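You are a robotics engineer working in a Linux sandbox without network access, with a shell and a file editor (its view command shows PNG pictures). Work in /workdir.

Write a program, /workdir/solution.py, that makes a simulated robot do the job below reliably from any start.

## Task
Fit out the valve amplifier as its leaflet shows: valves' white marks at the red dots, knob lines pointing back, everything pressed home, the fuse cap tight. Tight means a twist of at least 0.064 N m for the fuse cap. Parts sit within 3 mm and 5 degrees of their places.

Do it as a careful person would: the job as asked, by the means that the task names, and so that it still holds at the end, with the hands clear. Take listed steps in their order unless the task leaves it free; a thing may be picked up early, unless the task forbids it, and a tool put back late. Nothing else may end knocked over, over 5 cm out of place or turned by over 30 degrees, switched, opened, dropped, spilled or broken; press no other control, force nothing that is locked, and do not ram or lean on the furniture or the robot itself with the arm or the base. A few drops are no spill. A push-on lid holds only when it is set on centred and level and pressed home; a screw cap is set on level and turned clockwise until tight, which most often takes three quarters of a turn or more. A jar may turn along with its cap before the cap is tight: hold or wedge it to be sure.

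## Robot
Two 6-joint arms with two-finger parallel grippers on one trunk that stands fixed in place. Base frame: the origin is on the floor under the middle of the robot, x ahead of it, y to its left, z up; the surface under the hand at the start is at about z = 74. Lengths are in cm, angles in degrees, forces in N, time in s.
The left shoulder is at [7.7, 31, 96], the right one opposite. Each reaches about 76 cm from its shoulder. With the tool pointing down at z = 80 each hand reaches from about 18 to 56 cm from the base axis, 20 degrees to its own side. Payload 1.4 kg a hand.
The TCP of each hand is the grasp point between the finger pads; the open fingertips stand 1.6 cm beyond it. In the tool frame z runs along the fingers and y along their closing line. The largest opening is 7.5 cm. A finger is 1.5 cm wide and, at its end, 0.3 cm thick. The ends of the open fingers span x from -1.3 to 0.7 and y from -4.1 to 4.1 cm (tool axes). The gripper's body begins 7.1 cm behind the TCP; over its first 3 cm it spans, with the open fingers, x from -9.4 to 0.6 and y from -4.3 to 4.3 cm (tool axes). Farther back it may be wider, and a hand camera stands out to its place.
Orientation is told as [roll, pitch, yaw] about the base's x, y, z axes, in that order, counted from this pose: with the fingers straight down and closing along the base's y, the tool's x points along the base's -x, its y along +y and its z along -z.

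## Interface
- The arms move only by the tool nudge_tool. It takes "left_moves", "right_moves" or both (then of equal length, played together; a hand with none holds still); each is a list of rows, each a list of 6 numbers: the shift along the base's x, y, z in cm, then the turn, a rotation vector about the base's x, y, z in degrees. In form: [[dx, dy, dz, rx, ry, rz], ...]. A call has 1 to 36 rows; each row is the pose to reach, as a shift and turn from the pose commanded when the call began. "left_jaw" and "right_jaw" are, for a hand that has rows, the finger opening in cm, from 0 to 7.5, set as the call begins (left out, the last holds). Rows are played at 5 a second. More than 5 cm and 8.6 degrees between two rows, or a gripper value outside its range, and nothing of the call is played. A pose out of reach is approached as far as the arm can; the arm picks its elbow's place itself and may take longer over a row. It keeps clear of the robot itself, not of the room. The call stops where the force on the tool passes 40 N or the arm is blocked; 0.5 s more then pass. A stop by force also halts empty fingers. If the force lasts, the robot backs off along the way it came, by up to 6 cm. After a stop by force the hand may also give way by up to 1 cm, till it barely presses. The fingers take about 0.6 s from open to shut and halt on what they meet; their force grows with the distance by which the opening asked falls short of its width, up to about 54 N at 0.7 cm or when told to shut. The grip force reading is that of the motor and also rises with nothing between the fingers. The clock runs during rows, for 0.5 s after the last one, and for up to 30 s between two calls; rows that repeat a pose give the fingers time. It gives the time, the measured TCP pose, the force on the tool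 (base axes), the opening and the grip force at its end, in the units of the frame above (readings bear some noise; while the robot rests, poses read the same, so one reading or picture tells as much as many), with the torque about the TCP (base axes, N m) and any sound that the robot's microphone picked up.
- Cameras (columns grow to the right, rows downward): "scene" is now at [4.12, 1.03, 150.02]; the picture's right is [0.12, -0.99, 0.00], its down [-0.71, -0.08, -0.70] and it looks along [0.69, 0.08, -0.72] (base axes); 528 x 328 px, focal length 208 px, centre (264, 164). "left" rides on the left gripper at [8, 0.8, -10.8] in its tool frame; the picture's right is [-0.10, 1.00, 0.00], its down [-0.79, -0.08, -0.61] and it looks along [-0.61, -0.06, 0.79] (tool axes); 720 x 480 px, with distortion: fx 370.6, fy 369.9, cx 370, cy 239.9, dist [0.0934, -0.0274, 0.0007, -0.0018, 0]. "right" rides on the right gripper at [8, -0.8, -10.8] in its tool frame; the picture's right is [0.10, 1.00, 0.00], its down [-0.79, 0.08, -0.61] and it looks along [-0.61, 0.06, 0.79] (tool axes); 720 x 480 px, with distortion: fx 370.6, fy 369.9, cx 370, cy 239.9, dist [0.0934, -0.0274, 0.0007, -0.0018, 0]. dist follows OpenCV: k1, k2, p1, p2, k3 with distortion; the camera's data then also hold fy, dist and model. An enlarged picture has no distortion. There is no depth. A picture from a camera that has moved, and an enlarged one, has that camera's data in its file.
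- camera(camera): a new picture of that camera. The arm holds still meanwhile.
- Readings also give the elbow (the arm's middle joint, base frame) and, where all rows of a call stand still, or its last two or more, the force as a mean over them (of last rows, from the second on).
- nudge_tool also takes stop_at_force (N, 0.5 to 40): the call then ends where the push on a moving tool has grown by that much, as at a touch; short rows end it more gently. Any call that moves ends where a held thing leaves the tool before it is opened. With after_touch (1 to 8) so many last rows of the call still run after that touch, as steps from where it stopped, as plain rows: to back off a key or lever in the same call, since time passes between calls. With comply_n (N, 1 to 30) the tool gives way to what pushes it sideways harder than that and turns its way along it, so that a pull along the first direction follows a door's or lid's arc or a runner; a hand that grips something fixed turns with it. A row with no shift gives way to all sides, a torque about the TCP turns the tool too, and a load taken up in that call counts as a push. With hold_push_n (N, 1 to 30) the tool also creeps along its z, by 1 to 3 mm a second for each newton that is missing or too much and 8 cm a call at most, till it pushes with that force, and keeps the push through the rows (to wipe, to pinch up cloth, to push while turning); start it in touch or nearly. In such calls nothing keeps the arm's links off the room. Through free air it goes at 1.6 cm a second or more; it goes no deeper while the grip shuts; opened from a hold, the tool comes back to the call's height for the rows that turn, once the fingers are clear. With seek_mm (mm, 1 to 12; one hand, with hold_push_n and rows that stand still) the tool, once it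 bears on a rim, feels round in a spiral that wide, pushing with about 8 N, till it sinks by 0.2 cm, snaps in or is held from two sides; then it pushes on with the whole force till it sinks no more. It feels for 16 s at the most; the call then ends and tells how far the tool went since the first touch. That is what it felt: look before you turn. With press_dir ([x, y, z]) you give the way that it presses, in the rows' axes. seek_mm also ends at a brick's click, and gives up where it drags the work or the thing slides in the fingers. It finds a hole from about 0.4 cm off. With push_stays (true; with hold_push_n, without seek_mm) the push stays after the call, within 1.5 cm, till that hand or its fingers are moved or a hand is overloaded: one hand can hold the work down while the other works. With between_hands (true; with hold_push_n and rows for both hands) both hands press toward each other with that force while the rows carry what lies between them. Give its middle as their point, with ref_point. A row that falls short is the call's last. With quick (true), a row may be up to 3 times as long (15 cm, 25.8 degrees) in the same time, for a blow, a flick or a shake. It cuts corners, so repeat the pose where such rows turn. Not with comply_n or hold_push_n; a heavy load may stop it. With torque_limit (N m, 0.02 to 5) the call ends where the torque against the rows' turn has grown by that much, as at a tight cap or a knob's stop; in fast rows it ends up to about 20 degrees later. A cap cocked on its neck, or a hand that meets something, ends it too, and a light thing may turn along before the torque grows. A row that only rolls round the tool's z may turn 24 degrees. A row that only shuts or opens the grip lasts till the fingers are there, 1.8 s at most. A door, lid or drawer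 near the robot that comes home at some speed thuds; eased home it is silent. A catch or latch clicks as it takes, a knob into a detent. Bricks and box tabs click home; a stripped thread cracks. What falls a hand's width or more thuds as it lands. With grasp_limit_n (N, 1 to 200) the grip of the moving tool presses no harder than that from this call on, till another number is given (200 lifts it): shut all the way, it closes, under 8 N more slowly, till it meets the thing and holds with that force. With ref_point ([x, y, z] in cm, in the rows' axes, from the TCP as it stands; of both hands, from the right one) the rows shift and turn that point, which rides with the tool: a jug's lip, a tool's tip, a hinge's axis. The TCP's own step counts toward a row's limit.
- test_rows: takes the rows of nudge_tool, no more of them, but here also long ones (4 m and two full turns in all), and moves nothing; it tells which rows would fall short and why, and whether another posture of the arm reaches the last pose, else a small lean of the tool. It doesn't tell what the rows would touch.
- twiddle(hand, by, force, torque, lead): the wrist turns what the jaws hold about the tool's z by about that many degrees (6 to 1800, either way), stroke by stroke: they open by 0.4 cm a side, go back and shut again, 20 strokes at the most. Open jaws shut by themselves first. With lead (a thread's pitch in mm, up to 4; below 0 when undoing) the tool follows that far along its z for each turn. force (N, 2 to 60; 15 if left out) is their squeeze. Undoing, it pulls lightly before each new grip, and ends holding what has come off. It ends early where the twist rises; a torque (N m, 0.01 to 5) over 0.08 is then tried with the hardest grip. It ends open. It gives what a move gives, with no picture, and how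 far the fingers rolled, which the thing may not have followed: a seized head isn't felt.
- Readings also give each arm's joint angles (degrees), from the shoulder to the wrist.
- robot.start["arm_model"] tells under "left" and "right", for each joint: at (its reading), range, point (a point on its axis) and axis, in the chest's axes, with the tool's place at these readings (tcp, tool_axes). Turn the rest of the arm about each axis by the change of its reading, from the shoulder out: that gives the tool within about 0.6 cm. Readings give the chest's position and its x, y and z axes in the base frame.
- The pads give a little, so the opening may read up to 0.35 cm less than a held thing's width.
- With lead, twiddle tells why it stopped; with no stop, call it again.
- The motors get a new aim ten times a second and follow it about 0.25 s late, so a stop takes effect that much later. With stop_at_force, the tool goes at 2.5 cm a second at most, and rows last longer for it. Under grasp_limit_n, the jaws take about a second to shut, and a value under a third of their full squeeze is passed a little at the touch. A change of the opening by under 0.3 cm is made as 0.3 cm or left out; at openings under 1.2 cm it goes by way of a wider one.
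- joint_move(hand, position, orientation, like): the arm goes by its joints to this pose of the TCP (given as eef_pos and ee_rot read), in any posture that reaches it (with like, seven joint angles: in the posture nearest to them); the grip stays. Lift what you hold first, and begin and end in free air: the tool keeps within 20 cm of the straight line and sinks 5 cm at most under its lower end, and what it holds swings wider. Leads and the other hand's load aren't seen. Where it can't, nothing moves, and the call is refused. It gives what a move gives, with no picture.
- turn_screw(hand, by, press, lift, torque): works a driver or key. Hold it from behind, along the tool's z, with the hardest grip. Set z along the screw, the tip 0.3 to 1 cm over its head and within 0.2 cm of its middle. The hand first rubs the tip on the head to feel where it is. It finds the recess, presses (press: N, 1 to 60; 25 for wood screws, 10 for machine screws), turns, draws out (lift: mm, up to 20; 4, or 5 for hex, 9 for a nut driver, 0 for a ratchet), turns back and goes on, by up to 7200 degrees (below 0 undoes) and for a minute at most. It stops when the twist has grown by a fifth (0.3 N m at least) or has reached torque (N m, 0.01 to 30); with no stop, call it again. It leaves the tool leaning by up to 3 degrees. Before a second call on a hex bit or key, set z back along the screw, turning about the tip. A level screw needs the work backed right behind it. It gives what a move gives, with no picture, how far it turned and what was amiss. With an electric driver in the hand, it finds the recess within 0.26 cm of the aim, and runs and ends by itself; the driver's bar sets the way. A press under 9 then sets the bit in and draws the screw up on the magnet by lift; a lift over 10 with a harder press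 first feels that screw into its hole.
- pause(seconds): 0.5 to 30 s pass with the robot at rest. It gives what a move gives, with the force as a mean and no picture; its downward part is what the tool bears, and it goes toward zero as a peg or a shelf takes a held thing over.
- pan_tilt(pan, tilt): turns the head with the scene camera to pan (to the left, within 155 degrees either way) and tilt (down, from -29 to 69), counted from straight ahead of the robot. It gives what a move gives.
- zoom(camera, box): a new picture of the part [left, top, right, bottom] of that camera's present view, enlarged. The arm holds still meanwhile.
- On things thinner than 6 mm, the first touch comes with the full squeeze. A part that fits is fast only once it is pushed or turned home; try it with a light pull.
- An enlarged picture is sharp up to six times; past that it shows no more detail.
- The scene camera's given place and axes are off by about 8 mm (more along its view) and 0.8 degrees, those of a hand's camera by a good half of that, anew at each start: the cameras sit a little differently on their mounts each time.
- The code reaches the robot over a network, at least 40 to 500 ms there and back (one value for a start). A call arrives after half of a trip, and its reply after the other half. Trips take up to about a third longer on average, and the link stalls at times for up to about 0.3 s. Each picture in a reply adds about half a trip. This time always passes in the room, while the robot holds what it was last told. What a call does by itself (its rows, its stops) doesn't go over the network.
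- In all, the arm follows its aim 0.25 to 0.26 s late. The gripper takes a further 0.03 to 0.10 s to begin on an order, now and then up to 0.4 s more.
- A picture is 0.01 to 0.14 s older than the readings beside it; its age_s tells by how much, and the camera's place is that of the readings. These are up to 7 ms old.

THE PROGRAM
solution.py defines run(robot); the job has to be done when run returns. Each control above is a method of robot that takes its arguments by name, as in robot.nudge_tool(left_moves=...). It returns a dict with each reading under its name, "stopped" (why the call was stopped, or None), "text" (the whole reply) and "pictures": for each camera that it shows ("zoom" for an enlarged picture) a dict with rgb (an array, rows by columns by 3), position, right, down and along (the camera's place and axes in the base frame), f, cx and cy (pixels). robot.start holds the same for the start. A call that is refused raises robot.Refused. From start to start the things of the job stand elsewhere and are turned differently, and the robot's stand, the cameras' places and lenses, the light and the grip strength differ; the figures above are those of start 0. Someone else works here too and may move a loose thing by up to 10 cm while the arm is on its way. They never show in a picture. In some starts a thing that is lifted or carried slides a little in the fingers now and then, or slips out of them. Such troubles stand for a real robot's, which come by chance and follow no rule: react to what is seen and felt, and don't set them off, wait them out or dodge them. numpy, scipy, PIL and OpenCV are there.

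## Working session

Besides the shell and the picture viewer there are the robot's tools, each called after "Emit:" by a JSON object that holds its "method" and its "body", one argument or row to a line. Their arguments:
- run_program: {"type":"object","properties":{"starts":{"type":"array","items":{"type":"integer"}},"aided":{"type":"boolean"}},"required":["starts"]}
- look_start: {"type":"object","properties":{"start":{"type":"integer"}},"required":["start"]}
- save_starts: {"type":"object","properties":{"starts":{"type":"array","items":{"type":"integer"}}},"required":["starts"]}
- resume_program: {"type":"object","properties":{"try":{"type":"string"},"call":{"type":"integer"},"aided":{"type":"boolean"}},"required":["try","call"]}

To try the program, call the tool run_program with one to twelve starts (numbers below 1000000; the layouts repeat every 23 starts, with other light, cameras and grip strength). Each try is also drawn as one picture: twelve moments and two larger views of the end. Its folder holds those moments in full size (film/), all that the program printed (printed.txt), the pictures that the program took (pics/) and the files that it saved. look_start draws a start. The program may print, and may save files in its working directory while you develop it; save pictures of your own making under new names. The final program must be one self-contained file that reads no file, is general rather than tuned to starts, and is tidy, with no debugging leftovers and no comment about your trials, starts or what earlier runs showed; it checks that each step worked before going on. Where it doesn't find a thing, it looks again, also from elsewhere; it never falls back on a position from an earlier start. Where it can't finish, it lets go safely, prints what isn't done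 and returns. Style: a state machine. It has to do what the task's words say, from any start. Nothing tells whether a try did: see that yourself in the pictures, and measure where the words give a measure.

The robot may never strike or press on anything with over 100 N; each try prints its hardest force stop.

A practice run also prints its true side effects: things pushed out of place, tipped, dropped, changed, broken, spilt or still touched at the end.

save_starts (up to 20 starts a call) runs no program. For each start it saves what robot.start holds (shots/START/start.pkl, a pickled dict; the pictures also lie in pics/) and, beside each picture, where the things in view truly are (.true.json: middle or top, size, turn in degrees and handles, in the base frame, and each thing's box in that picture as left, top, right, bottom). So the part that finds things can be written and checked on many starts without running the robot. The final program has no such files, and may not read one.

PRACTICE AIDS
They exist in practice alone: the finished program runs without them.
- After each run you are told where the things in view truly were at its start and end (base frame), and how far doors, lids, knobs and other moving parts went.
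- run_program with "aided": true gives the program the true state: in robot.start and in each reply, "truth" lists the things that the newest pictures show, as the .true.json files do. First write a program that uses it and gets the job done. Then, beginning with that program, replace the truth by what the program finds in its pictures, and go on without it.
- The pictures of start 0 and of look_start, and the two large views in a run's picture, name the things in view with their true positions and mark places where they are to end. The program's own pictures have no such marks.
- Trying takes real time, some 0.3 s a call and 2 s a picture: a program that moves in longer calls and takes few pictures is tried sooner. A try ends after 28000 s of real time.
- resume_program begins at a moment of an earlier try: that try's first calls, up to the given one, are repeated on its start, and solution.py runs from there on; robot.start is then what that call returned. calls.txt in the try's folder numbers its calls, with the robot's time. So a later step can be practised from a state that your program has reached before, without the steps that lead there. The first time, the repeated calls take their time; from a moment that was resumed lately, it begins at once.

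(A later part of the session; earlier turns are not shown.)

```bash
cd /workdir && cat src/arm.py src/plan.py
```

```text
# -------------------------------------------------------------------- arms

class Trouble(Exception):
    """A step did not go as it should."""


class Stopped(Trouble):
    """A move was cut short."""


class Belief:
    """Kalman filter of how far the hand truly is from where the motors put it."""
    OFFSET, SAG, FOOT, TWIST = slice(0, 6), slice(6, 10), slice(10, 13), slice(13, 16)
    PLAY, TARGET = slice(16, 22), slice(22, 26)
    SPREAD = vec(1.0, 1.0, 1.2, 2.0, 2.0, 2.0, 0.6, 0.6, 0.6, 0.6, 0.6, 0.6, 0.2, 0.5, 0.5, 0.5,
                 0.2, 0.25, 0.3, 0.5, 0.5, 0.5, 0.0, 0.0, 0.0, 0.0)
    LEVERS = vec(45.0, 25.0, 8.0, 8.0)

    def __init__(self, kinematics):
        self.kinematics = kinematics
        self.state = np.zeros(len(self.SPREAD))
        self.covariance = np.diag(self.SPREAD ** 2)
        self.joints, self.target = np.zeros(6), None

    def aim_at(self, thing, doubt=1.0, turn=8.0):
        """From now on the place of this thing is estimated along with the hand's."""
        self.target = thing
        self.covariance[self.TARGET] = self.covariance[:, self.TARGET] = 0.0
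        self.covariance[self.TARGET, self.TARGET] = np.diag(vec(doubt, doubt, 0.05, turn) ** 2)

    def place(self, thing, state):
        if thing is not self.target:
            return thing.place
        x, y, z, turn = state[self.TARGET]
        return stepped(thing.place, vec(x, y, z, 0, 0, turn))

    def kept(self, q):
        """How much of the play seen at the last look still holds at these joint angles."""
        return 0.97 * math.exp(-np.linalg.norm(q - self.joints) / 40.0)

    def tool(self, q, state=None):
        if state is None:
            state = self.state.copy()
            state[self.PLAY] *= self.kept(q)
        points, axes, T = self.kinematics.frames(q)
        lever = np.cross(axes, apply(T, (-4.4, 0, -12)) - points)[1:5, 2] / self.LEVERS
        true = q + state[self.OFFSET] + state[self.PLAY] + np.r_[0, state[self.SAG] * lever, 0]
        return shifted(self.kinematics.frames(true)[2], state[self.FOOT]) @ pose(rotation=rot(state[self.TWIST]))

    def joints_for(self, goal):
        """Motor angles that bring the true hand to the goal, or None."""
        aim = goal
        for _ in range(4):
            q = self.kinematics.solve(aim)
            if q is None:
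                return None
            aim = stepped(aim, difference(goal, self.tool(q)))
        return self.kinematics.solve(aim)

    def slopes(self, q, point):
        """Shift of a tool point and turn of the true hand for a degree at each joint."""
        at = pose(point)
        return np.array([difference(self.tool(q + 0.01 * e) @ at, self.tool(q) @ at) / 0.01 for e in np.eye(6)]).T

    def expect(self, q, mount, thing):
        """Pose of a thing in the hand camera's frame, and its slopes against the state."""
        keep = np.ones(len(self.state))
        keep[self.PLAY] = self.kept(q)
        self.state, self.joints = self.state * keep, q
        self.covariance = self.covariance * np.outer(keep, keep) + np.diag((1 - keep ** 2) * self.SPREAD ** 2)

        def seen(state):
            return inverse(self.tool(q, state) @ mount) @ self.place(thing, state)

        T = seen(self.state)
        return T, np.array([own_step(seen(self.state + 0.01 * e), T) / 0.01 for e in np.eye(len(self.state))]).T

    def learn(self, slopes, spread, step, remaining):
        gain = self.covariance @ slopes.T @ np.linalg.inv(spread)
        self.state = self.state + gain @ step
        self.covariance = self.covariance - gain @ (spread - remaining) @ gain.T
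        if self.target is not None:
            self.target.place = self.place(self.target, self.state)
        self.state[self.TARGET] = 0.0


class Arm:
    """One arm: its commanded pose, its readings and moves that allow for the joints' friction."""
    FRICTION = vec(0.2, 0.8, 0.25, 0.25, 0.3, 0.25)
    FINEST = vec(0.04, 0.08, 0.12, 0.06, 0.06, 0.12)
    STIFFNESS = vec(80.0, 80.0, 80.0, 10.0, 10.0, 10.0)

    def __init__(self, link, side):
        self.link, self.side = link, side
        self.kinematics = Kinematics(link.robot.start["arm_model"][side], vec(0, 0, link.reading["chest position"][2]))
        self.belief = Belief(self.kinematics)
        self.command = self.read
        self.lens = View(link.robot.start["pictures"][side])
        self.mount = inverse(self.read) @ self.lens.pose
        self.resting = self.joints
        self.held = None

    @property
    def read(self):
        turn = Rotation.from_euler("xyz", self.link.reading[self.side + "_ee_rot"], degrees=True)
        return pose(self.link.reading[self.side + "_eef_pos"], turn.as_matrix() @ TOOL_DOWN)

    @property
    def joints(self):
        q = self.kinematics.solve(self.read)
        return q if q is not None else np.delete(vec(*self.link.reading[self.side + "_joint angles"]), 2)

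    @property
    def tool(self):
        return self.belief.tool(self.joints)

    @property
    def opening(self):
        return self.link.reading[self.side + "_opening"]

    @property
    def force(self):
        reading = self.link.reading
        return vec(*(reading.get(self.side + "_mean force") or reading[self.side + "_wrist_force"]))

    def allows(self, q):
        return bool(((q > self.kinematics.limits[:, 0] + 1) & (q < self.kinematics.limits[:, 1] - 1)).all())

    def play(self, poses, jaw=None, **options):
        """Command these poses, one to a row."""
        for first in range(0, len(poses), 36):
            part = poses[first:first + 36]
            arguments = {self.side + "_moves": [difference(T, self.command).tolist() for T in part]}
            if jaw is not None:
                arguments[self.side + "_jaw"] = float(jaw)
            stopped = self.link.call("nudge_tool", **arguments, **options)["stopped"]
            self.command = part[-1]
            if stopped:
                self.anchor()
                raise Stopped(f"the {self.side} arm {stopped}")

    def anchor(self):
        """Command the pose that the arm has now. Rows count from the command, which a stop leaves unknown."""
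        reading, self.command = self.link.reading, self.read
        try:
            self.link.call("joint_move", hand=self.side, position=reading[self.side + "_eef_pos"],
                           orientation=reading[self.side + "_ee_rot"], like=reading[self.side + "_joint angles"])
        except self.link.robot.Refused:
            pass

    def glide(self, path, pace=1.0, rest=0, **options):
        """Command the joints through a list of postures, in rows that are short enough."""
        poses, last = [], self.command
        q = self.kinematics.solve(last)
        q = self.joints if q is None else q
        for goal in path:
            for share in np.linspace(0, 1, 2 + int(4 * np.abs(goal - q).max()))[1:]:
                T = self.kinematics.frames(q + share * (goal - q))[2]
                step = difference(T, last)
                if np.linalg.norm(step[:3]) > 3.0 * pace or np.linalg.norm(step[3:]) > 6.0 * pace:
                    poses.append(T)
                    last = T
            q = goal
        poses += [self.kinematics.frames(q)[2]] * (1 + rest)
        self.play(poses, **options)

    @property
    def trail(self):
        """How far each joint's command is ahead of the joint."""
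        ordered = self.kinematics.solve(self.command)
        return np.zeros(6) if ordered is None else ordered - self.joints

    def follow(self, path, push=0.0, point=(0, 0, 0), rest=0, **options):
        """Move the true hand through the poses, each joint led by what its friction takes; push presses it down."""
        q, lead, poses = self.joints, np.clip(self.trail, -2 * self.FRICTION, 2 * self.FRICTION), []
        for goal in path:
            ahead = self.belief.joints_for(goal)
            if ahead is None:
                raise Trouble("a pose is out of reach")
            lead = np.clip(lead + 6 * (ahead - q), -self.FRICTION, self.FRICTION)
            q = ahead
            poses.append(self.kinematics.frames(q + lead + self.wind_up(q, push, point))[2])
        self.play(poses + poses[-1:] * rest, **options)

    def line(self, goal, step=1.0, **options):
        start, way = self.tool, difference(goal, self.tool)
        count = max(1, math.ceil(max(np.linalg.norm(way[:3]) / step, np.linalg.norm(way[3:]) / (3 * step))))
        self.follow([stepped(start, way * k / count) for k in range(1, count + 1)], **options)

    def settle(self, goal, point, within, tries=5, upward=UP):
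        """Bring a point of the tool to where the goal has it. A miss along upward counts for little.

        The large joints stick and slip, so the last millimetres are left to the wrist."""
        weights = np.diag(vec(1, 1, 0.2, 0.04, 0.04, 0.04))
        weights[:2, 2] = -upward[:2]
        for _ in range(tries):
            q, trail = self.joints, self.trail
            off = weights @ np.r_[apply(goal, point) - apply(self.tool, point), difference(goal, self.tool)[3:]]
            if np.linalg.norm(off) < within:
                return
            slopes = weights @ self.belief.slopes(q, point)
            for joints in ([3, 4, 5], [1, 3, 4, 5], [0, 1, 3, 4, 5], range(6)):
                gap = np.zeros(6)
                gap[joints] = np.linalg.lstsq(slopes[:, joints], off, rcond=0.002)[0]
                if np.linalg.norm(off - slopes @ gap) < 0.8 * within:
                    break
            moves, way = np.abs(gap) > self.FINEST, np.sign(gap)
            if not moves.any():
                return
            ahead = way * np.clip(way * trail + 0.3 * self.FRICTION, 0.6 * self.FRICTION, 2.0)
            self.glide([q + np.where(moves, gap + ahead, 0.8 * trail)])

    def arc(self, point):
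        """How a point of the tool moves for each cm that the shoulder alone lifts it."""
        slope = self.belief.slopes(self.joints, point)[:3, 1]
        return slope / slope[2]

    def sink(self, point, depth):
        """Lower a point of the tool by the shoulder alone; the other joints stick, so it cannot stray."""
        q, trail = self.joints, self.trail
        last = math.copysign(self.FRICTION[1], depth) - depth / self.belief.slopes(q, point)[2, 1]
        leads = np.linspace(trail[1], last, 4 + int(4 * abs(depth)))[1:]
        self.play([self.kinematics.frames(q + np.r_[0.8 * trail[0], lead, 0.8 * trail[2:]])[2] for lead in leads])

    def wind_up(self, q, force, point):
        """How far the joints' commands must lead them for a point of the tool to press down with this force."""
        return np.degrees(-force * np.degrees(self.belief.slopes(q, point)[2]) / 100 / self.STIFFNESS) if force else 0.0

    def bear(self, goal, force, point, pace=0.25):
        """Press down. A firm push counts as a blocked arm at its end, which only takes the push off again."""
        q = self.belief.joints_for(goal)
        if q is None:
            raise Trouble("a pose is out of reach")
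        try:
            self.glide([q + self.wind_up(q, force, point)], pace=pace, rest=2)
        except Stopped as stop:
            if "blocked" not in str(stop):
                raise

    def relax(self):
        """Take the push off whatever the hand touches."""
        for _ in range(2):
            self.glide([self.joints], pace=0.5, rest=1)

    def grip(self, opening, rows=4, **options):
        self.play([self.command] * rows, jaw=opening, **options)

    def picture(self):
        return self.link.picture(self.side)

    def close_up(self, points, border):
        """An enlarged picture round points of the base frame."""
        return self.link.close_up(self.side, self.lens, apply(inverse(self.tool @ self.mount), points), border)


class Link:
    """The robot with its newest reading."""

    def __init__(self, robot):
        self.robot, self.reading, self.sounds = robot, robot.start, []

    def call(self, name, **arguments):
        self.reading = getattr(self.robot, name)(**arguments)
        self.sounds += [line for line in self.reading["text"].split("\n") if line.startswith("heard")]
        return self.reading

    def heard(self, sound):
        """Whether this sound came since the last such question."""
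        sounds, self.sounds = self.sounds, []
        return any(sound in line for line in sounds)

    def picture(self, camera):
        return View(self.robot.camera(camera=camera)["pictures"][camera])

    def close_up(self, camera, view, points, border=0.0):
        """An enlarged picture round points (camera frame) of the camera's present view."""
        pixels = view.project(points)
        middle = (pixels.min(axis=0) + pixels.max(axis=0)) / 2
        half = np.ptp(pixels, axis=0) / 2 + border * view.focal / points[:, 2].mean()
        half = view.size * np.clip((half / view.size).max(), 1 / 12, 0.45)
        middle = np.clip(middle, half, view.size - half)
        box = np.r_[middle - half, middle + half].tolist()
        return View(self.robot.zoom(camera=camera, box=box)["pictures"]["zoom"])
# ---------------------------------------------------------------- planning

SLACK = 0.7


class Room:
    """What stands on the table, as far as it has been found."""

    def __init__(self):
        self.amplifier, self.parts = Amplifier(), parts_in_order()
        self.blocks = [Block("valve block", 12.5, 12.5, 2.0), Block("fuse block", 3.6, 5.0, 1.6)]

    def furniture(self, without=None):
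        """The amplifier's and the blocks' solids."""
        found = [(block.body, block.place) for block in self.blocks if block is not without and block.place is not None]
        if without is not self.amplifier:
            found += [(shape, self.amplifier.place @ at) for shape, at in FITTINGS + CHASSIS]
        return found

    def loose(self, without=None):
        return [(part.body, part.place) for part in self.parts if part is not without and part.place is not None]

    def solids(self, without=None):
        return self.furniture(without) + self.loose(without) + [(ROBOT_PLATE, np.eye(4))]

    def screens(self, thing):
        """What may hide a thing, each with the margin by which it does."""
        return ([(*solid, -0.06) for solid in self.furniture(thing)] + [(*solid, 0.08) for solid in self.loose(thing)]
                + [(ROBOT_PLATE, np.eye(4), 0.3)])

    def seat(self, part):
        return self.amplifier.place @ part.seat


def clearance(tool, skin, solids):
    """Least gap between the hand and the solids; the fingertips may come closer than the rest."""
    points = apply(tool, skin)
    allowance = np.interp(skin[:, 2], (0.0, 1.6), (0.0, 0.6))
    gap = (points[:, 2] - TABLE + 1.5 * allowance).min()
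    for shape, place in solids:
        local = apply(inverse(place), points)
        if (np.maximum(local.min(axis=0) - shape.high, shape.low - local.max(axis=0)) < gap).all():
            gap = min(gap, (shape.distance(local) + allowance).min())
    return gap


def strain(arm, tool):
    """How awkward a pose is for the arm: 0 when easy, infinite when it cannot be taken."""
    q = arm.belief.joints_for(tool)
    if q is None:
        return math.inf
    limits = arm.kinematics.limits
    spare = min((q - limits[:, 0]).min(), (limits[:, 1] - q).min(), q[2] - arm.kinematics.crank - 22)
    if spare < 4:
        return math.inf
    return 12 / spare + (abs(q[4] - 90) / 50) ** 2


def awkwardness(arm, tool, skin, solids, close, clear):
    """Cost of working at a pose, which is left by the shifts close, past things, and clear, in the open."""
    cost = max(strain(arm, shifted(tool, shift)) for shift in [0, *close, *clear])
    if cost < math.inf:
        gap = min(clearance(shifted(tool, shift), skin, solids) for shift in [0, *close])
        cost += math.inf if gap < 0.1 else 3 * max(0.0, 1.3 - gap) ** 2 / gap ** 0.5
    return cost


class Plan:
    def __init__(self, cost, arm, lean, pick_heading, seat_heading):
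        self.cost, self.arm, self.lean = cost, arm, lean
        self.pick_heading, self.seat_heading = pick_heading, seat_heading


def plan_transfer(room, arms, part):
    """The best arm and hold for taking the part from where it stands to its seat, or None."""
    solids, seat, best = room.solids(without=part), room.seat(part), None
    wide, snug = (np.concatenate(Gripper(part.width + extra).skin()) for extra in (2 * SLACK, 0.7))
    for arm in arms:
        for lean in part.leans:
            def pick(turn):
                tool = part.place @ part.hold(turn, lean)
                back = -tool[:3, 2]
                return awkwardness(arm, tool, wide, solids, (3 * UP, 3 * back, 7 * back), (8 * UP, 11 * back))

            seats = {turn: awkwardness(arm, seat @ part.hold(turn, lean), snug, solids, [2.5 * UP], [(part.gates[0] + 4) * UP])
                     + (turn / 70) ** 2 + ((lean - 25) / 20) ** 2 for turn in part.turns}
            seats = {turn: cost for turn, cost in seats.items() if cost < (best.cost if best else math.inf)}
            if part.keyed:
                options = [(cost + pick(turn), turn, turn) for turn, cost in seats.items()]
            elif seats:
                turn = min(seats, key=seats.get)
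                options = [(seats[turn] + pick(first), first, turn) for first in range(-180, 180, 15)]
            else:
                options = []
            for cost, first, last in options:
                if cost < (best.cost if best else math.inf):
                    best = Plan(cost, arm, lean, first, last)
    return best


def plan_sweep(room, arm, part, plan):
    """The range of headings through which the hand can turn the part on its seat."""
    solids, skin = room.solids(without=part), np.concatenate(Gripper(part.width + 1.0).skin())

    def limit(step):
        heading = plan.seat_heading
        while abs(heading - plan.seat_heading) < 60:
            tool = room.seat(part) @ part.hold(heading + step, plan.lean)
            if strain(arm, tool) > 3 or clearance(tool, skin, solids) < 0.9:
                break
            heading += step
        return heading

    return limit(-5), limit(5)


def plan_view(room, arms, point, distance, facing, lean_wanted):
    """An arm and a pose from which its camera sees the point in the free half of its picture."""
    solids, skin, options = room.solids(), np.concatenate(Gripper(7.5).skin()), []
    for arm in arms:
        for heading in range(-180, 180, 15):
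            for lean in range(lean_wanted - 40, lean_wanted + 31, 10):
                R = hand_rotation(facing + heading, lean)
                eye = point - distance * R @ arm.mount[:3, :3] @ unit(vec(0, -0.3, 1))
                tool = pose(eye - R @ arm.mount[:3, 3], R)
                cost = strain(arm, tool) + (heading / 45) ** 2 + ((lean - lean_wanted) / 18) ** 2
                if cost < math.inf:
                    options.append((cost, len(options), arm, tool, eye))
    for _, _, arm, tool, eye in sorted(options):
        screened = hidden(point[None], eye, [(ROBOT_PLATE, np.eye(4), 1.0)])[0]
        if not screened and clearance(tool, skin, solids) > 2.5:
            return arm, tool
    return None, None


def plan_route(arm, goal, skin, solids):
    """Postures that lead the hand to the goal with room to spare: straight there, or up and over."""
    start = arm.tool
    ends = [(T[:3, 3], clearance(T, skin, solids)) for T in (start, goal)]

    def shortfall(first, last):
        worst = 0.0
        for share in np.linspace(0, 1, 3 + int(np.abs(last - first).max() / 2.5))[1:]:
            T = arm.belief.tool(first + share * (last - first))
            needed = min([3.0] + [min(gap - 0.15, 1.0) + 0.15 * np.linalg.norm(T[:3, 3] - at) for at, gap in ends])
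            worst = max(worst, needed - clearance(T, skin, solids))
        return worst

    def exits(T):
        """The best few ways from a pose up into the open, as postures and their shortfall."""
        here, found = arm.belief.joints_for(T), []
        inward = unit((arm.kinematics.foot - T[:3, 3]) * (1, 1, 0))
        for top in (0, 89, 95, 101, 107):
            for back in (0, 6, 13, -7):
                rise = max(top - T[2, 3], 0)
                way = [arm.belief.joints_for(shifted(T, UP * rise * share + inward * back * share ** 2))
                       for share in (0.33, 0.67, 1.0)]
                if (rise or not top) and all(q is not None and arm.allows(q) for q in way):
                    found.append((rise + abs(back), way))
        return here, found

    (first, outs), (last, ins) = exits(start), exits(goal)
    if last is None:
        return None
    first = arm.joints if first is None else first
    known, best = {}, (math.inf, None)

    def leg(end, way):
        if id(way) not in known:
            known[id(way)] = max(shortfall(a, b) for a, b in zip([end] + way, way))
        return known[id(way)]

    for _, out, back in sorted(((a + b, out, back) for a, out in outs or [(0, [first])] for b, back in ins),
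                               key=lambda option: option[0]):
        worst = max(leg(first, out), leg(last, back))
        if worst < best[0]:
            worst = max(worst, shortfall(out[-1], back[-1]))
        if worst < best[0]:
            best = worst, out + back[::-1] + [last]
        if worst <= 0:
            break
    return best[1] if best[0] < 1.5 else None
```

```bash
cd /workdir && cat src/job.py exp/aid.py exp/dbg.py exp/f1.py exp/r.py tools/lib.py tools/brief.sh
```

```text
# ----------------------------------------------------------------- the job

FLEX = 0.03    # cm that the readings sink for each newton of push, beyond what the hand truly does
HOVER = 0.5    # cm between a held part and the opening that it is aimed at
THREAD, PITCH = 0.3, 0.15    # cm that the fuse cap sinks on its thread: in all, and in one turn
TIGHT = 0.13   # N m by which a tight cap's twist stands over that of a running one


class Job:
    """The state machine: each state is a method that returns the next one."""

    def __init__(self, robot):
        self.link = Link(robot)
        self.arms = [Arm(self.link, side) for side in ("left", "right")]
        self.room = Room()
        self.oriented = set()
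        self.part = self.arm = self.plan = None
        self.gate = self.misses = 0

    def run(self, state):
        while state is not None:
            state = state()

    # ---- moves and looks that the states share

    def travel(self, arm, goal, jaw=None):
        skin = np.concatenate(Gripper(max(arm.opening, jaw or 0)).skin())
        carried = self.part if arm.held is not None else None
        if carried is not None:
            skin = np.r_[skin, apply(arm.held, carried.skin())]
        route = plan_route(arm, goal, skin, self.room.solids(without=carried))
        if route is None:
            raise Trouble("there is no free way")
        arm.glide(route, rest=1, jaw=jaw)

    def park(self, arm):
        """Swing the arm aside, away from the amplifier."""
        x, y, _ = self.room.amplifier.place[:3, 3] - arm.kinematics.foot
        heading = math.degrees(math.atan2(y, x)) + (65 if arm.side == "left" else -65)
        goal = arm.belief.tool(np.r_[arm.kinematics.side * heading, arm.resting[1:]])
        if np.linalg.norm(difference(goal, arm.tool)[:3]) > 6:
            self.travel(arm, goal)

    def take_up(self, arm):
        """Make this the working arm; on first use it looks at the amplifier to learn where its hand truly is."""
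        self.arm = arm
        for each in self.arms:
            each.anchor()
        self.park(self.arms[arm is self.arms[0]])
        if arm not in self.oriented:
            amplifier = self.room.amplifier
            facing = rotvec(amplifier.place[:3, :3])[2]
            for distance, lean in ((34, 10), (22, 25)):
                _, goal = plan_view(self.room, [arm], apply(amplifier.place, (-3, 0, PLATE)), distance, facing, lean)
                self.travel(arm, goal)
                if sight(arm, [arm.picture()], amplifier, self.room).support > 0.5:
                    self.oriented.add(arm)
            if arm not in self.oriented:
                raise Trouble("the hand camera does not find the amplifier")

    def grasp_pose(self, back=0.0):
        return self.part.place @ self.part.hold(self.plan.pick_heading, self.plan.lean) @ pose((0, 0, -back))

    def seat_pose(self, height, turn=0.0):
        """The tool's pose that holds the part this high over its seat."""
        return self.room.seat(self.part) @ pose((0, 0, height), rot_z(turn)) @ inverse(self.arm.held)

    def offset(self):
        """Shift and turn of the held part from its seat."""
        return own_step(self.arm.tool @ self.arm.held, self.room.seat(self.part))

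    def tip(self):
        """The lowest point of the held part, in the tool's frame."""
        return apply(self.arm.held, (0, 0, -self.part.hangs))

    def look_at_part(self):
        arm, part = self.arm, self.part
        views = [arm.picture()]
        if in_sight(arm, self.room.amplifier, self.room) > 0.15:
            sight(arm, views, self.room.amplifier, self.room)
        return in_sight(arm, part, self.room) < 0.3 or sight(arm, views, part, self.room).support > 0.5

    def look_at_seat(self, closely):
        """Measure the amplifier and the held part in one picture."""
        arm, part = self.arm, self.part
        part.place = arm.tool @ arm.held
        views = [arm.picture()]
        if closely:
            views.append(arm.close_up(apply(part.place, [(0, 0, -part.hangs), (0, 0, min(part.body.top, 3.2))]), 1.5))
        found = sight(arm, views[:1], self.room.amplifier, self.room).support > 0.5
        if closely:
            found &= sight_held(arm, views[1:], part, self.room).support > 0.5
        return found

    def height_under_load(self, force):
        """How high the held part is over its seat while the hand presses on it."""
        arm, part = self.arm, self.part
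        part.place = arm.tool @ arm.held
        fit = sight_bent(arm, arm.picture(), self.room, force)
        if fit.support < 0.5:
            return self.offset()[2] + FLEX * force
        return (inverse(arm.mount @ fit.T @ part.seat) @ arm.held)[2, 3]

    # ---- states

    def choose(self):
        self.part = next((part for part in self.room.parts if not part.fitted), None)
        return self.finish if self.part is None else self.approach

    def approach(self):
        self.plan = plan_transfer(self.room, self.arms, self.part)
        if self.plan is None:
            raise Trouble("no hold reaches both the part and its seat")
        self.take_up(self.plan.arm)
        self.travel(self.arm, self.grasp_pose(self.part.standoff + 3), jaw=self.part.width + 2 * SLACK)
        self.arm.belief.aim_at(self.part)
        if not self.look_at_part():
            raise Trouble("the part is not where it was")
        return self.reach

    def reach(self):
        arm = self.arm
        for back, within in ((0.6 * self.part.standoff, 0.2), (0.0, 0.1)):
            arm.line(self.grasp_pose(back), step=0.8)
            arm.settle(self.grasp_pose(back), self.part.pad, within)
            if not self.look_at_part():
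                raise Trouble("the part is not where it was")
        arm.settle(self.grasp_pose(), self.part.pad, 0.1)
        return self.grasp

    def grasp(self):
        arm, part = self.arm, self.part
        arm.grip(0, rows=8, grasp_limit_n=part.squeeze)
        if not -0.45 < arm.opening - part.width < 0.25:
            raise Trouble("the fingers did not close on the part")
        arm.belief.aim_at(None)
        arm.held = inverse(arm.tool) @ part.place @ pose(rotation=rot_z(self.plan.pick_heading - self.plan.seat_heading))
        arm.held[1, 3] -= apply(arm.held, (0, 0, part.grip_height))[1]
        return self.lift

    def lift(self):
        arm, start = self.arm, self.arm.tool
        arm.line(shifted(start, UP * (self.part.draw + 1.0)), step=0.3)
        arm.line(shifted(start, UP * 5.0))
        self.gate = self.misses = 0
        return self.carry

    def carry(self):
        self.travel(self.arm, self.seat_pose(self.part.gates[0] + 3.0))
        self.look_at_seat(closely=True)
        return self.align

    def align(self):
        """Hover where the shoulder alone would lower the part into its next opening."""
        arm, part = self.arm, self.part
        gate, arc = part.gates[self.gate], arm.arc(self.tip())
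        arm.line(shifted(self.seat_pose(gate), (HOVER + 0.3) * arc), step=0.6)
        for look in range(5):
            arm.settle(shifted(self.seat_pose(gate), HOVER * arc), self.tip(), 0.07, 3, arc)
            if self.look_at_seat(closely=look == 0):
                miss = apply(arm.tool, self.tip()) - apply(self.seat_pose(gate), self.tip())
                if np.linalg.norm(miss - miss[2] * arc) < part.leeway:
                    break
        return self.insert

    def insert(self):
        arm, part = self.arm, self.part
        gate = part.gates[self.gate]
        for depth in (0.5, 1.2):
            arm.sink(self.tip(), self.offset()[2] - gate + depth)
            if self.offset()[2] < gate - 0.4:
                break
        if self.height_under_load(3.0) < gate - 0.2:
            self.gate += 1
            return self.align if self.gate < len(part.gates) else getattr(self, part.fastening)
        self.misses += 1
        if self.misses > 3:
            raise Trouble("the part does not go in")
        arm.sink(self.tip(), -1.0)
        return self.align

    def press(self):
        arm, part = self.arm, self.part
        arm.line(self.seat_pose(0.0), step=0.25)
        self.link.heard("snap")
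        for force in (23.0, 28.0, 33.0):
            arm.bear(self.seat_pose(0.2), force, self.tip(), pace=0.4)
            snapped = self.link.heard("snap")
            arm.relax()
            if self.look_at_seat(closely=True) and self.offset()[2] < (0.35 if snapped else 0.2):
                return self.release
        raise Trouble("the part does not go home")

    def lower(self):
        """Take the fuse as far down its bore as the fingers can; it slides the rest of the way."""
        self.arm.line(self.seat_pose(0.55), step=0.25)
        if self.height_under_load(2.0) > 1.1:
            raise Trouble("the fuse sticks in its holder")
        self.arm.relax()
        return self.release

    def set_on(self):
        """Bring the cap down on the start of its thread."""
        self.arm.sink(self.tip(), self.offset()[2] + 0.5)
        if self.height_under_load(3.0) > THREAD + 0.2:
            raise Trouble("the cap does not reach its thread")
        self.heading, self.turned, self.twists = self.plan.seat_heading, 0.0, []
        self.sweep = plan_sweep(self.room, self.arm, self.part, self.plan)
        return self.screw

    def screw(self):
        """One clockwise stroke. On a tight cap the fingers slip, and the twist stays high."""
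        arm, seat = self.arm, self.room.seat(self.part)
        start, stroke = inverse(seat) @ arm.tool, self.heading - self.sweep[0]
        path = [seat @ pose(rotation=rot_z(-turn)) @ start for turn in np.linspace(0, stroke, 2 + int(stroke / 4))[1:]]
        arm.follow(path, push=2.5, point=self.tip(), rest=2)
        self.turned += stroke
        self.twists.append(self.link.reading[arm.side + "_torque"][2])
        arm.relax()
        if len(self.twists) > 4 and min(self.twists[-2:]) > np.median(self.twists[:-2]) + TIGHT:
            return self.release
        if self.turned > 1300:
            raise Trouble("the cap does not get tight")
        return self.regrip

    def regrip(self):
        arm, part, (low, high) = self.arm, self.part, self.sweep
        rise = max(THREAD - PITCH * self.turned / 360, 0.0) + 0.1
        path = [self.room.seat(part) @ pose((0, 0, rise)) @ part.hold(heading, self.plan.lean)
                for heading in np.linspace(low, high, 2 + int((high - low) / 6))]
        arm.grip(part.width + 1.0)
        arm.follow(path[1:])
        sight(arm, [arm.picture()], self.room.amplifier, self.room)
        arm.settle(path[-1], part.pad, 0.1, 3)
        arm.relax()
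        arm.grip(0, rows=5, grasp_limit_n=part.squeeze)
        self.heading = high
        arm.held = inverse(arm.tool) @ self.room.seat(part) @ pose((0, 0, rise - 0.1))
        return self.screw

    def release(self):
        arm, part = self.arm, self.part
        part.place = arm.tool @ arm.held
        arm.grip(part.width + 0.8)
        arm.held = None
        arm.belief.aim_at(part, 0.2, 2.0)
        arm.line(shifted(arm.tool, UP * (part.body.top - part.grip_height + 3.0)), step=0.8)
        self.look_at_part()
        part.fitted = True
        return self.choose

    def finish(self):
        for arm in self.arms:
            self.park(arm)
TRUE_NAME={'rectifier':'red rectifier valve','output R':'black output valve','output L':'black output valve','driver':'small driver valve','shield':'valve shield','fuse':'glass fuse','fuse cap':'fuse cap','small knob':'small knob','large knob':'large knob'}
CENTRE={'rectifier':3.65,'output R':3.95,'output L':3.95,'driver':3.0,'shield':4.8,'fuse':1.6,'fuse cap':1.1,'small knob':.94,'large knob':.94}
def true_pose(part,t): return pose(vec(*t['centre'])-UP*CENTRE[part.name],rot_z(t['yaw']+90))
def room_from_truth(room,things,amp=None):
    by=lambda n:[t for t in things if t['name']==n]
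    flat=lambda t:pose((t['centre'][0],t['centre'][1],74),rot_z(t['yaw']+90))
    room.amplifier.place=(flat(by('valve amplifier')[0]) if by('valve amplifier') else amp)@pose((-.2,.1,0))
    for b in room.blocks:
        if by(b.name): b.place=flat(by(b.name)[0])
    for p in room.parts:
        c=by(TRUE_NAME[p.name])
        if p.name=='fuse' and not c: c=[dict(t,centre=list(t['centre'][:2])+[76.0]) for t in by('fuse block')]
        if p.name.startswith('output'):
            c=sorted(c,key=lambda t:apply(inverse(room.amplifier.place),t['centre'])[0])[p.name=='output L':]
        if c: p.place=true_pose(p,c[0]); p.place[2,3]=74+p.stands
def amp_of(n):
    n%=23
    return pose((36.8,39.6,74),rot_z(45)) if n in (10,13,18) else pose((39.6,-36.8,74),rot_z(-45)) if n in (11,14,21) else pose((54,2,74))
import pickle, time, traceback, copy, base64
np.set_printoptions(precision=2,suppress=True,linewidth=220)
LOGF=open('log.txt','w'); KEEPF=open('keep.pkl','wb'); JOB=[None]; LAST={}
def log(*a): print(*a,file=LOGF,flush=True)
def keep(**k): pickle.dump(k,KEEPF); KEEPF.flush()
def ncall(): return JOB[0].link.robot._n-1+globals().get('OFFSET',0)
def truth_of(part):
    j=JOB[0]; c=[t for t in j.link.reading.get('truth') or [] if part is not None and t['name']==TRUE_NAME.get(part.name,part.name)]
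    at=(j.arm.tool@j.arm.held)[:3,3] if j.arm is not None and j.arm.held is not None and part is j.part else part.place[:3,3] if part is not None and part.place is not None else 0
    return min(c,key=lambda t:np.linalg.norm(vec(*t['centre'])-at)) if c else None
def tstr(t): return '' if t is None else 'T%s/%g/%g'%(tuple(t['centre']),t['yaw']+90,t['tilt'])
def snapshot(j):
    robot=j.link.robot; reading=j.link.reading; j.link.robot=j.link.reading=None; rgb=[a.lens.rgb for a in j.arms]
    for a in j.arms: a.lens.rgb=None
    b=freeze(j)
    j.link.robot,j.link.reading=robot,reading
    for a,r in zip(j.arms,rgb): a.lens.rgb=r
    return b
class _P(pickle.Pickler):
    def persistent_id(s,o): return o.__name__ if isinstance(o,type) and globals().get(o.__name__) is o and o.__module__ not in ('builtins','collections') and not o.__module__.startswith(('numpy','scipy')) else None
class _U(pickle.Unpickler):
    def persistent_load(s,n): return globals()[n]
def freeze(o):
    import io; f=io.BytesIO(); _P(f,4).dump(o); return f.getvalue()
def thaw(b):
    import io; return _U(io.BytesIO(b)).load()
_call=Link.call
def call(s,name,**k):
    r=_call(s,name,**k); j=JOB[0]; a=j.arm if j else None
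    extra=[l for l in r['text'].split('\n') if l.startswith('heard')]
    if a is not None and (j.verbose or extra or r['stopped']):
        rows=k.get(a.side+'_moves'); cmd=stepped(a.command,np.array(rows[-1])) if rows else a.command; qc=a.kinematics.solve(cmd)
        where='off=%s'%j.offset()[[0,1,2,3,4,5]] if a.held is not None else 'p=%s'%a.tool[:3,3]
        log(f"   #{ncall()} {name[:5]}{len(rows or [])} t={r['time']:.0f} {where} tr={None if qc is None else qc-a.joints} Fz={a.force[2]:.0f} Mz={r[a.side+'_torque'][2]} o={a.opening}/{r[a.side+'_finger_force']}",tstr(truth_of(j.part)),r['stopped'] or '',*extra)
    return r
Link.call=call
_vinit=View.__init__
def vinit(s,p): _vinit(s,p); s.n=ncall() if JOB[0] else -1
View.__init__=vinit
def _wrap(f,kind):
    def g(arm,views,thing,room,*a,**k):
        j=JOB[0]; before=arm.tool; held=arm.held; place=thing.place; t=time.process_time(); snap=snapshot(j)
        fit=f(arm,views,thing,room,*a,**k)
        keep(kind=kind,name=thing.name,ns=[v.n for v in views],side=arm.side,job=snap,reading={k:v for k,v in j.link.reading.items() if k not in('pictures',)},T=fit.T,support=fit.support,count=fit.count)
        more=''
        if kind=='held': more='dheld=%s'%own_step(arm.held,held)
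        elif thing is not room.amplifier: more='at=%s %.0f d=%s %s'%(thing.place[:3,3],rotvec(thing.place[:3,:3])[2],difference(thing.place,place)[[0,1,2,5]],tstr(truth_of(thing)))
        if fit.count>8 or thing is not room.amplifier: log(f'  #{views[-1].n} {kind} {thing.name} {fit.support:.2f}/{fit.count} dtool={difference(arm.tool,before)}',more,'off=%s'%j.offset() if arm.held is not None else '','%.1fs'%(time.process_time()-t))
        return fit
    return g
sight=_wrap(sight,'sight'); sight_held=_wrap(sight_held,'held')
_hul=Job.height_under_load
def hul(j,f):
    snap=snapshot(j); h=_hul(j,f); keep(kind='load',name='amplifier',n=ncall(),job=snap,h=h); log(f'  #{ncall()} height {h:.2f} read {j.offset()[2]:.2f} at {f} N',tstr(truth_of(j.part))); return h
Job.height_under_load=hul
def drive(j,state,until=None):
    JOB[0]=j
    try:
        while state is not None:
            p=j.plan
            log(f"[{ncall()}] {state.__name__} {j.part and j.part.name} t={j.link.reading['time']:.0f} cpu={time.process_time():.0f}",(p.arm.side,p.lean,p.pick_heading,p.seat_heading,round(float(p.cost),1)) if state.__name__=='reach' else '')
            keep(kind='state',name=state.__name__,part=j.part and j.part.name,n=ncall(),job=snapshot(j))
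            if until and until(j,state): return state
            state=state()
    except Exception: log(traceback.format_exc()); print(traceback.format_exc()[-600:])
def resumed(robot,blob):
    j=thaw(base64.b64decode(blob)); j.link.robot,j.link.reading,j.link.sounds=robot,robot.start,[]; JOB[0]=j; return j
Job.verbose=True
def run(robot):
    j=Job(robot); JOB[0]=j
    for a in j.arms: log(calibrate_mount(a,a.lens),a.mount[:3,3])
    pan=robot.start['head pan, tilt'][0]
    room_from_truth(j.room,robot.start['truth'],amp_of(10 if pan>22 else 11 if pan<-22 else 0))
    for p in j.room.parts:
        if p.place is None: log('NOT SEEN',p.name); p.fitted=True
    fails={}
    while True:
        drive(j,j.choose)
        if j.part is None: break
        p=j.part; a=j.arm; fails[p.name]=fails.get(p.name,0)+1; log('FAIL',p.name); print('FAIL',p.name)
        if sum(fails.values())>3: break
        try:
            j.link.picture('scene'); a.picture()
            r=robot.camera(camera='scene'); j.link.reading=dict(j.link.reading,truth=r['truth']); t=truth_of(p); log('truth',t)
            if a.held is not None and a.opening>.3 and j.offset()[2]>.8: log('holding; end'); break
            a.grip(p.width+1.4); a.held=None; a.line(shifted(a.tool,UP*6))
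            if t and t['tilt']<5 and fails[p.name]<2 and t['centre'][2]<80.1: p.place=true_pose(p,t); p.place[2,3]=74+p.stands
            else: p.fitted=True
        except Exception: log(traceback.format_exc()); break
def run(robot):
    j=resumed(robot,BLOB)
    fresh=parts_in_order()
    for p,f in zip(j.room.parts,fresh):
        keep_={k:getattr(p,k) for k in ('place','fitted')}; p.__dict__.clear(); p.__dict__.update(f.__dict__); p.__dict__.update(keep_)
    for p in j.room.parts:
        if p.fitted: p.place=j.room.seat(p)
    drive(j,getattr(j,STATE),UNTIL)
import sys,json,glob,pickle,os,time
os.chdir('/workdir')
for f in ('kin','vision','model','parts','arm','plan','see','job'): exec(compile(open('src/%s.py'%f).read(),'src/%s.py'%f,'exec'))
exec(open('exp/aid.py').read())
np.set_printoptions(precision=2,suppress=True,linewidth=200)
class FakeRobot:
    def __init__(s,n): s.start=pickle.load(open('shots/%d/start.pkl'%n,'rb'))
def all_truth(n):
    out={}
    for m in (n,n+23):
        for f in glob.glob('shots/%d/pics/*.true.json'%m):
            d=json.load(open(f))
            for t in (d if isinstance(d,list) else d.get('things',d)): out[(t['name'],tuple(t['centre']))]=t
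    return list(out.values())
def load(f):
    f=f.replace('.png','')
    d=json.load(open(f+'.json')); d['rgb']=cv2.imread(f+'.png')[...,::-1].copy()
    return d
def show(name,im): cv2.imwrite('/workdir/view/'+name+'.png',np.ascontiguousarray(im[...,::-1]) if im.ndim==3 else im)
s_=open('tools/shape.py').read(); exec(s_[s_.index('def draw'):])
def kept(run):
    f=open(run+'/keep.pkl','rb'); out=[]
    while True:
        try: out.append(pickle.load(f))
        except EOFError: break
    return out[0] if len(out)==1 and isinstance(out[0],list) else out
class _U(pickle.Unpickler):
    def persistent_load(s,n): return globals()[n]
def job_of(k):
    import io; j=_U(io.BytesIO(k['job'])).load(); j.link.reading=k.get('reading'); return j
def views_of(run,k):
    f=pic_files(run); return [View(load(f[n])) for n in k['ns']]
def view_of(run,k):
    return View(load(pic_files(run)[k['n']]))
OFF={'021':113}
def pic_files(run):
    calls=[int(l.split()[0])-OFF.get(run[5:8],0) for l in open(run+'/calls.txt') if l.split()[3] in ('camera','zoom')]
    fs=[f for f in sorted(glob.glob(run+'/pics/*.png'),key=lambda f:int(f.split('/')[-1].split('_')[0])) if '/000_' not in f]
    return dict(zip(calls[::-1],fs[::-1]))
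def run_truth(run):
    out={}
    for k in kept(run):
        for t in k.get('truth') or []: out[(t['name'],tuple(t['centre']))]=t
    return list(out.values())
def find_run(s):
    a=s.split(':'); return sorted(glob.glob('runs/%s_start%s'%(a[0],a[1] if len(a)>1 else '*')))[0]
def fresh(j):
    for p,f in zip(j.room.parts,parts_in_order()):
        k={a:getattr(p,a) for a in ('place','fitted')}; p.__dict__.clear(); p.__dict__.update(f.__dict__); p.__dict__.update(k)
    return j
#!/bin/bash
# brief.sh RUNDIR [pattern]
grep -E "height|^\[.*(approach|reach|press|lower|set_on|release)|FAIL|Trouble|heard|stopped|truth|NOT${2:+|$2}" $1/log.txt | sed -e 's/ tr=\[[^]]*\]//; s/stopped in row [0-9]* ([a-z]* hand): //; s/; the commanded pose is now the measured one//; s/ cpu=[0-9]*//' | cut -c1-150
```

```bash
cd /workdir && ls runs/013_start2/pics runs/013_start10/pics; cat exp/s1.py; cat tools/mont.py; ls shots; ls shots/2/pics; python3 tools/mont.py view/a.png 3 1 shots/{2,10,21,5,13,14}/pics/000_scene.png
```

```text
runs/013_start10/pics:
000_left.json
000_left.png
000_right.json
000_right.png
000_scene.json
000_scene.png
001_zoom.json
001_zoom.png
005_right.json
005_right.png
008_right.json
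008_right.png
012_left.json
012_left.png
016_right.json
016_right.png
019_left.json
019_left.png
021_left.json
021_left.png
024_left.json
024_left.png
028_left.json
028_left.png

runs/013_start2/pics:
000_left.json
000_left.png
000_right.json
000_right.png
000_scene.json
000_scene.png
001_zoom.json
001_zoom.png
003_left.json
003_left.png
006_left.json
006_left.png
008_right.json
008_right.png
011_right.json
011_right.png
013_right.json
013_right.png
016_left.json
016_left.png
019_left.json
019_left.png
021_left.json
021_left.png
024_right.json
024_right.png
026_left.json
026_left.png
def run(robot):
    j=resumed(robot,BLOB); a=j.arm=j.arms[1]; j.verbose=False
    def wig(tag):
        q=a.kinematics.solve(a.command); m=[]
        for s in (3,-3):
            a.glide([q+s],rest=2); a.glide([q],rest=2); m.append(a.trail); 
        log(tag,m[0],m[1],'mean',(m[0]+m[1])/2)
    log('trail',a.trail); wig('before')
    for k in range(2):
        r=j.link.reading; before=a.read; t=r['time']
        pos=list(r['right_eef_pos']); ori=list(r['right_ee_rot'])
        if k: pos[2]+=2; before=shifted(before,UP*2)
        r=j.link.call('joint_move',hand='right',position=pos,orientation=ori,like=r['right_joint angles'])
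        log(r['text'][:400]); log('took',r['time']-t,'moved',difference(a.read,before))
        a.command=before; log('trail',a.trail); wig('after')
import sys, cv2, numpy as np
# usage: mont.py out cols scale files...
out, cols, scale = sys.argv[1], int(sys.argv[2]), float(sys.argv[3])
ims=[]
for f in sys.argv[4:]:
    im=cv2.imread(f); im=cv2.resize(im,None,fx=scale,fy=scale,interpolation=cv2.INTER_CUBIC if scale>1 else cv2.INTER_AREA)
    cv2.putText(im,'/'.join(f.split('/')[-3:])[-34:].replace('/pics',''),(3,12),0,0.4,(0,255,255),1)
    ims.append(im)
h=max(i.shape[0] for i in ims); w=max(i.shape[1] for i in ims)
rows=(len(ims)+cols-1)//cols
M=np.zeros((rows*h,cols*w,3),np.uint8)
for k,i in enumerate(ims):
    M[k//cols*h:k//cols*h+i.shape[0],k%cols*w:k%cols*w+i.shape[1]]=i
cv2.imwrite(out,M)
0
1
10
11
12
13
14
15
16
17
18
19
2
20
21
22
23
3
33
34
4
5
6
7
8
9
000_left.json
000_left.png
000_left.true.json
000_right.json
000_right.png
000_right.true.json
000_scene.json
000_scene.png
000_scene.true.json
```

View /workdir/view/a.png

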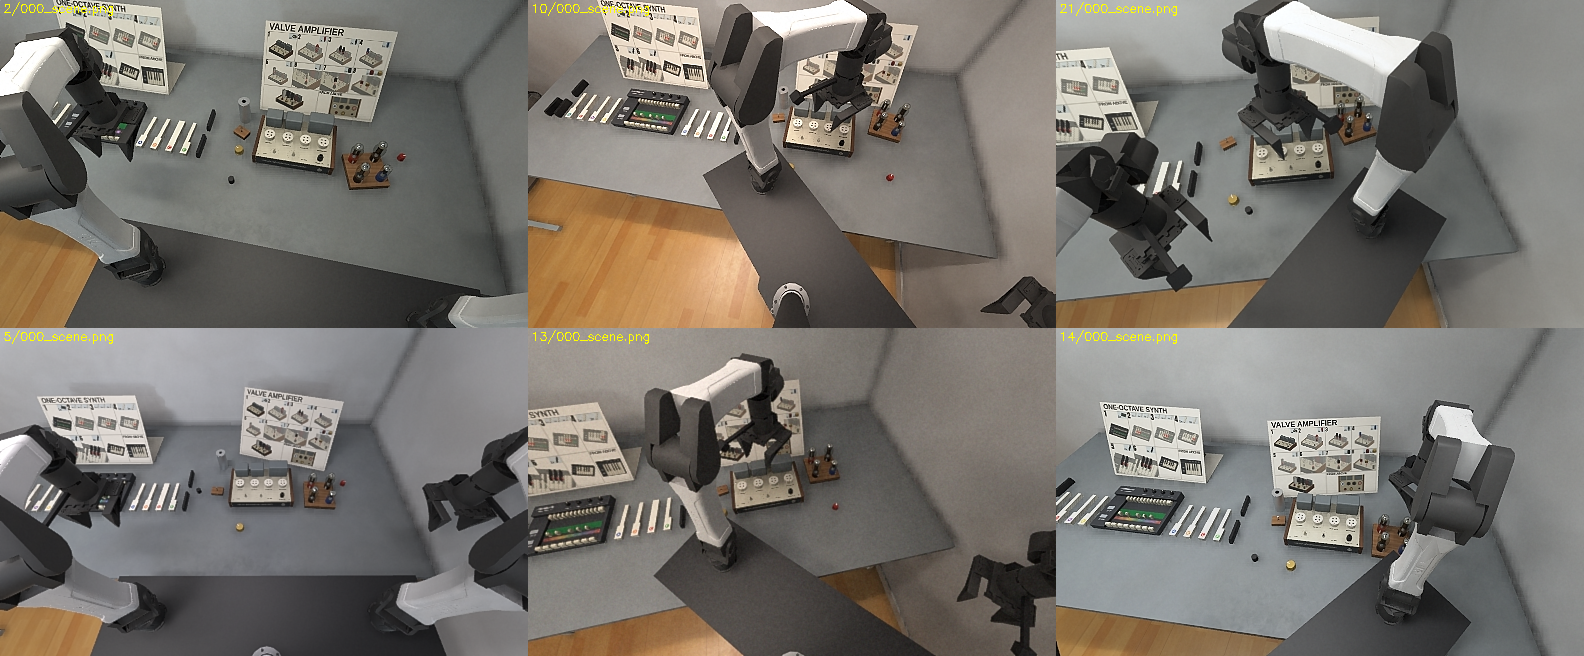

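```bash
cd /workdir && python3 tools/mont.py view/a.png 3 0.75 runs/013_start10/pics/0{01,05,08,12,16,19,21,24,28}*.png
```

```text
(no output)
```

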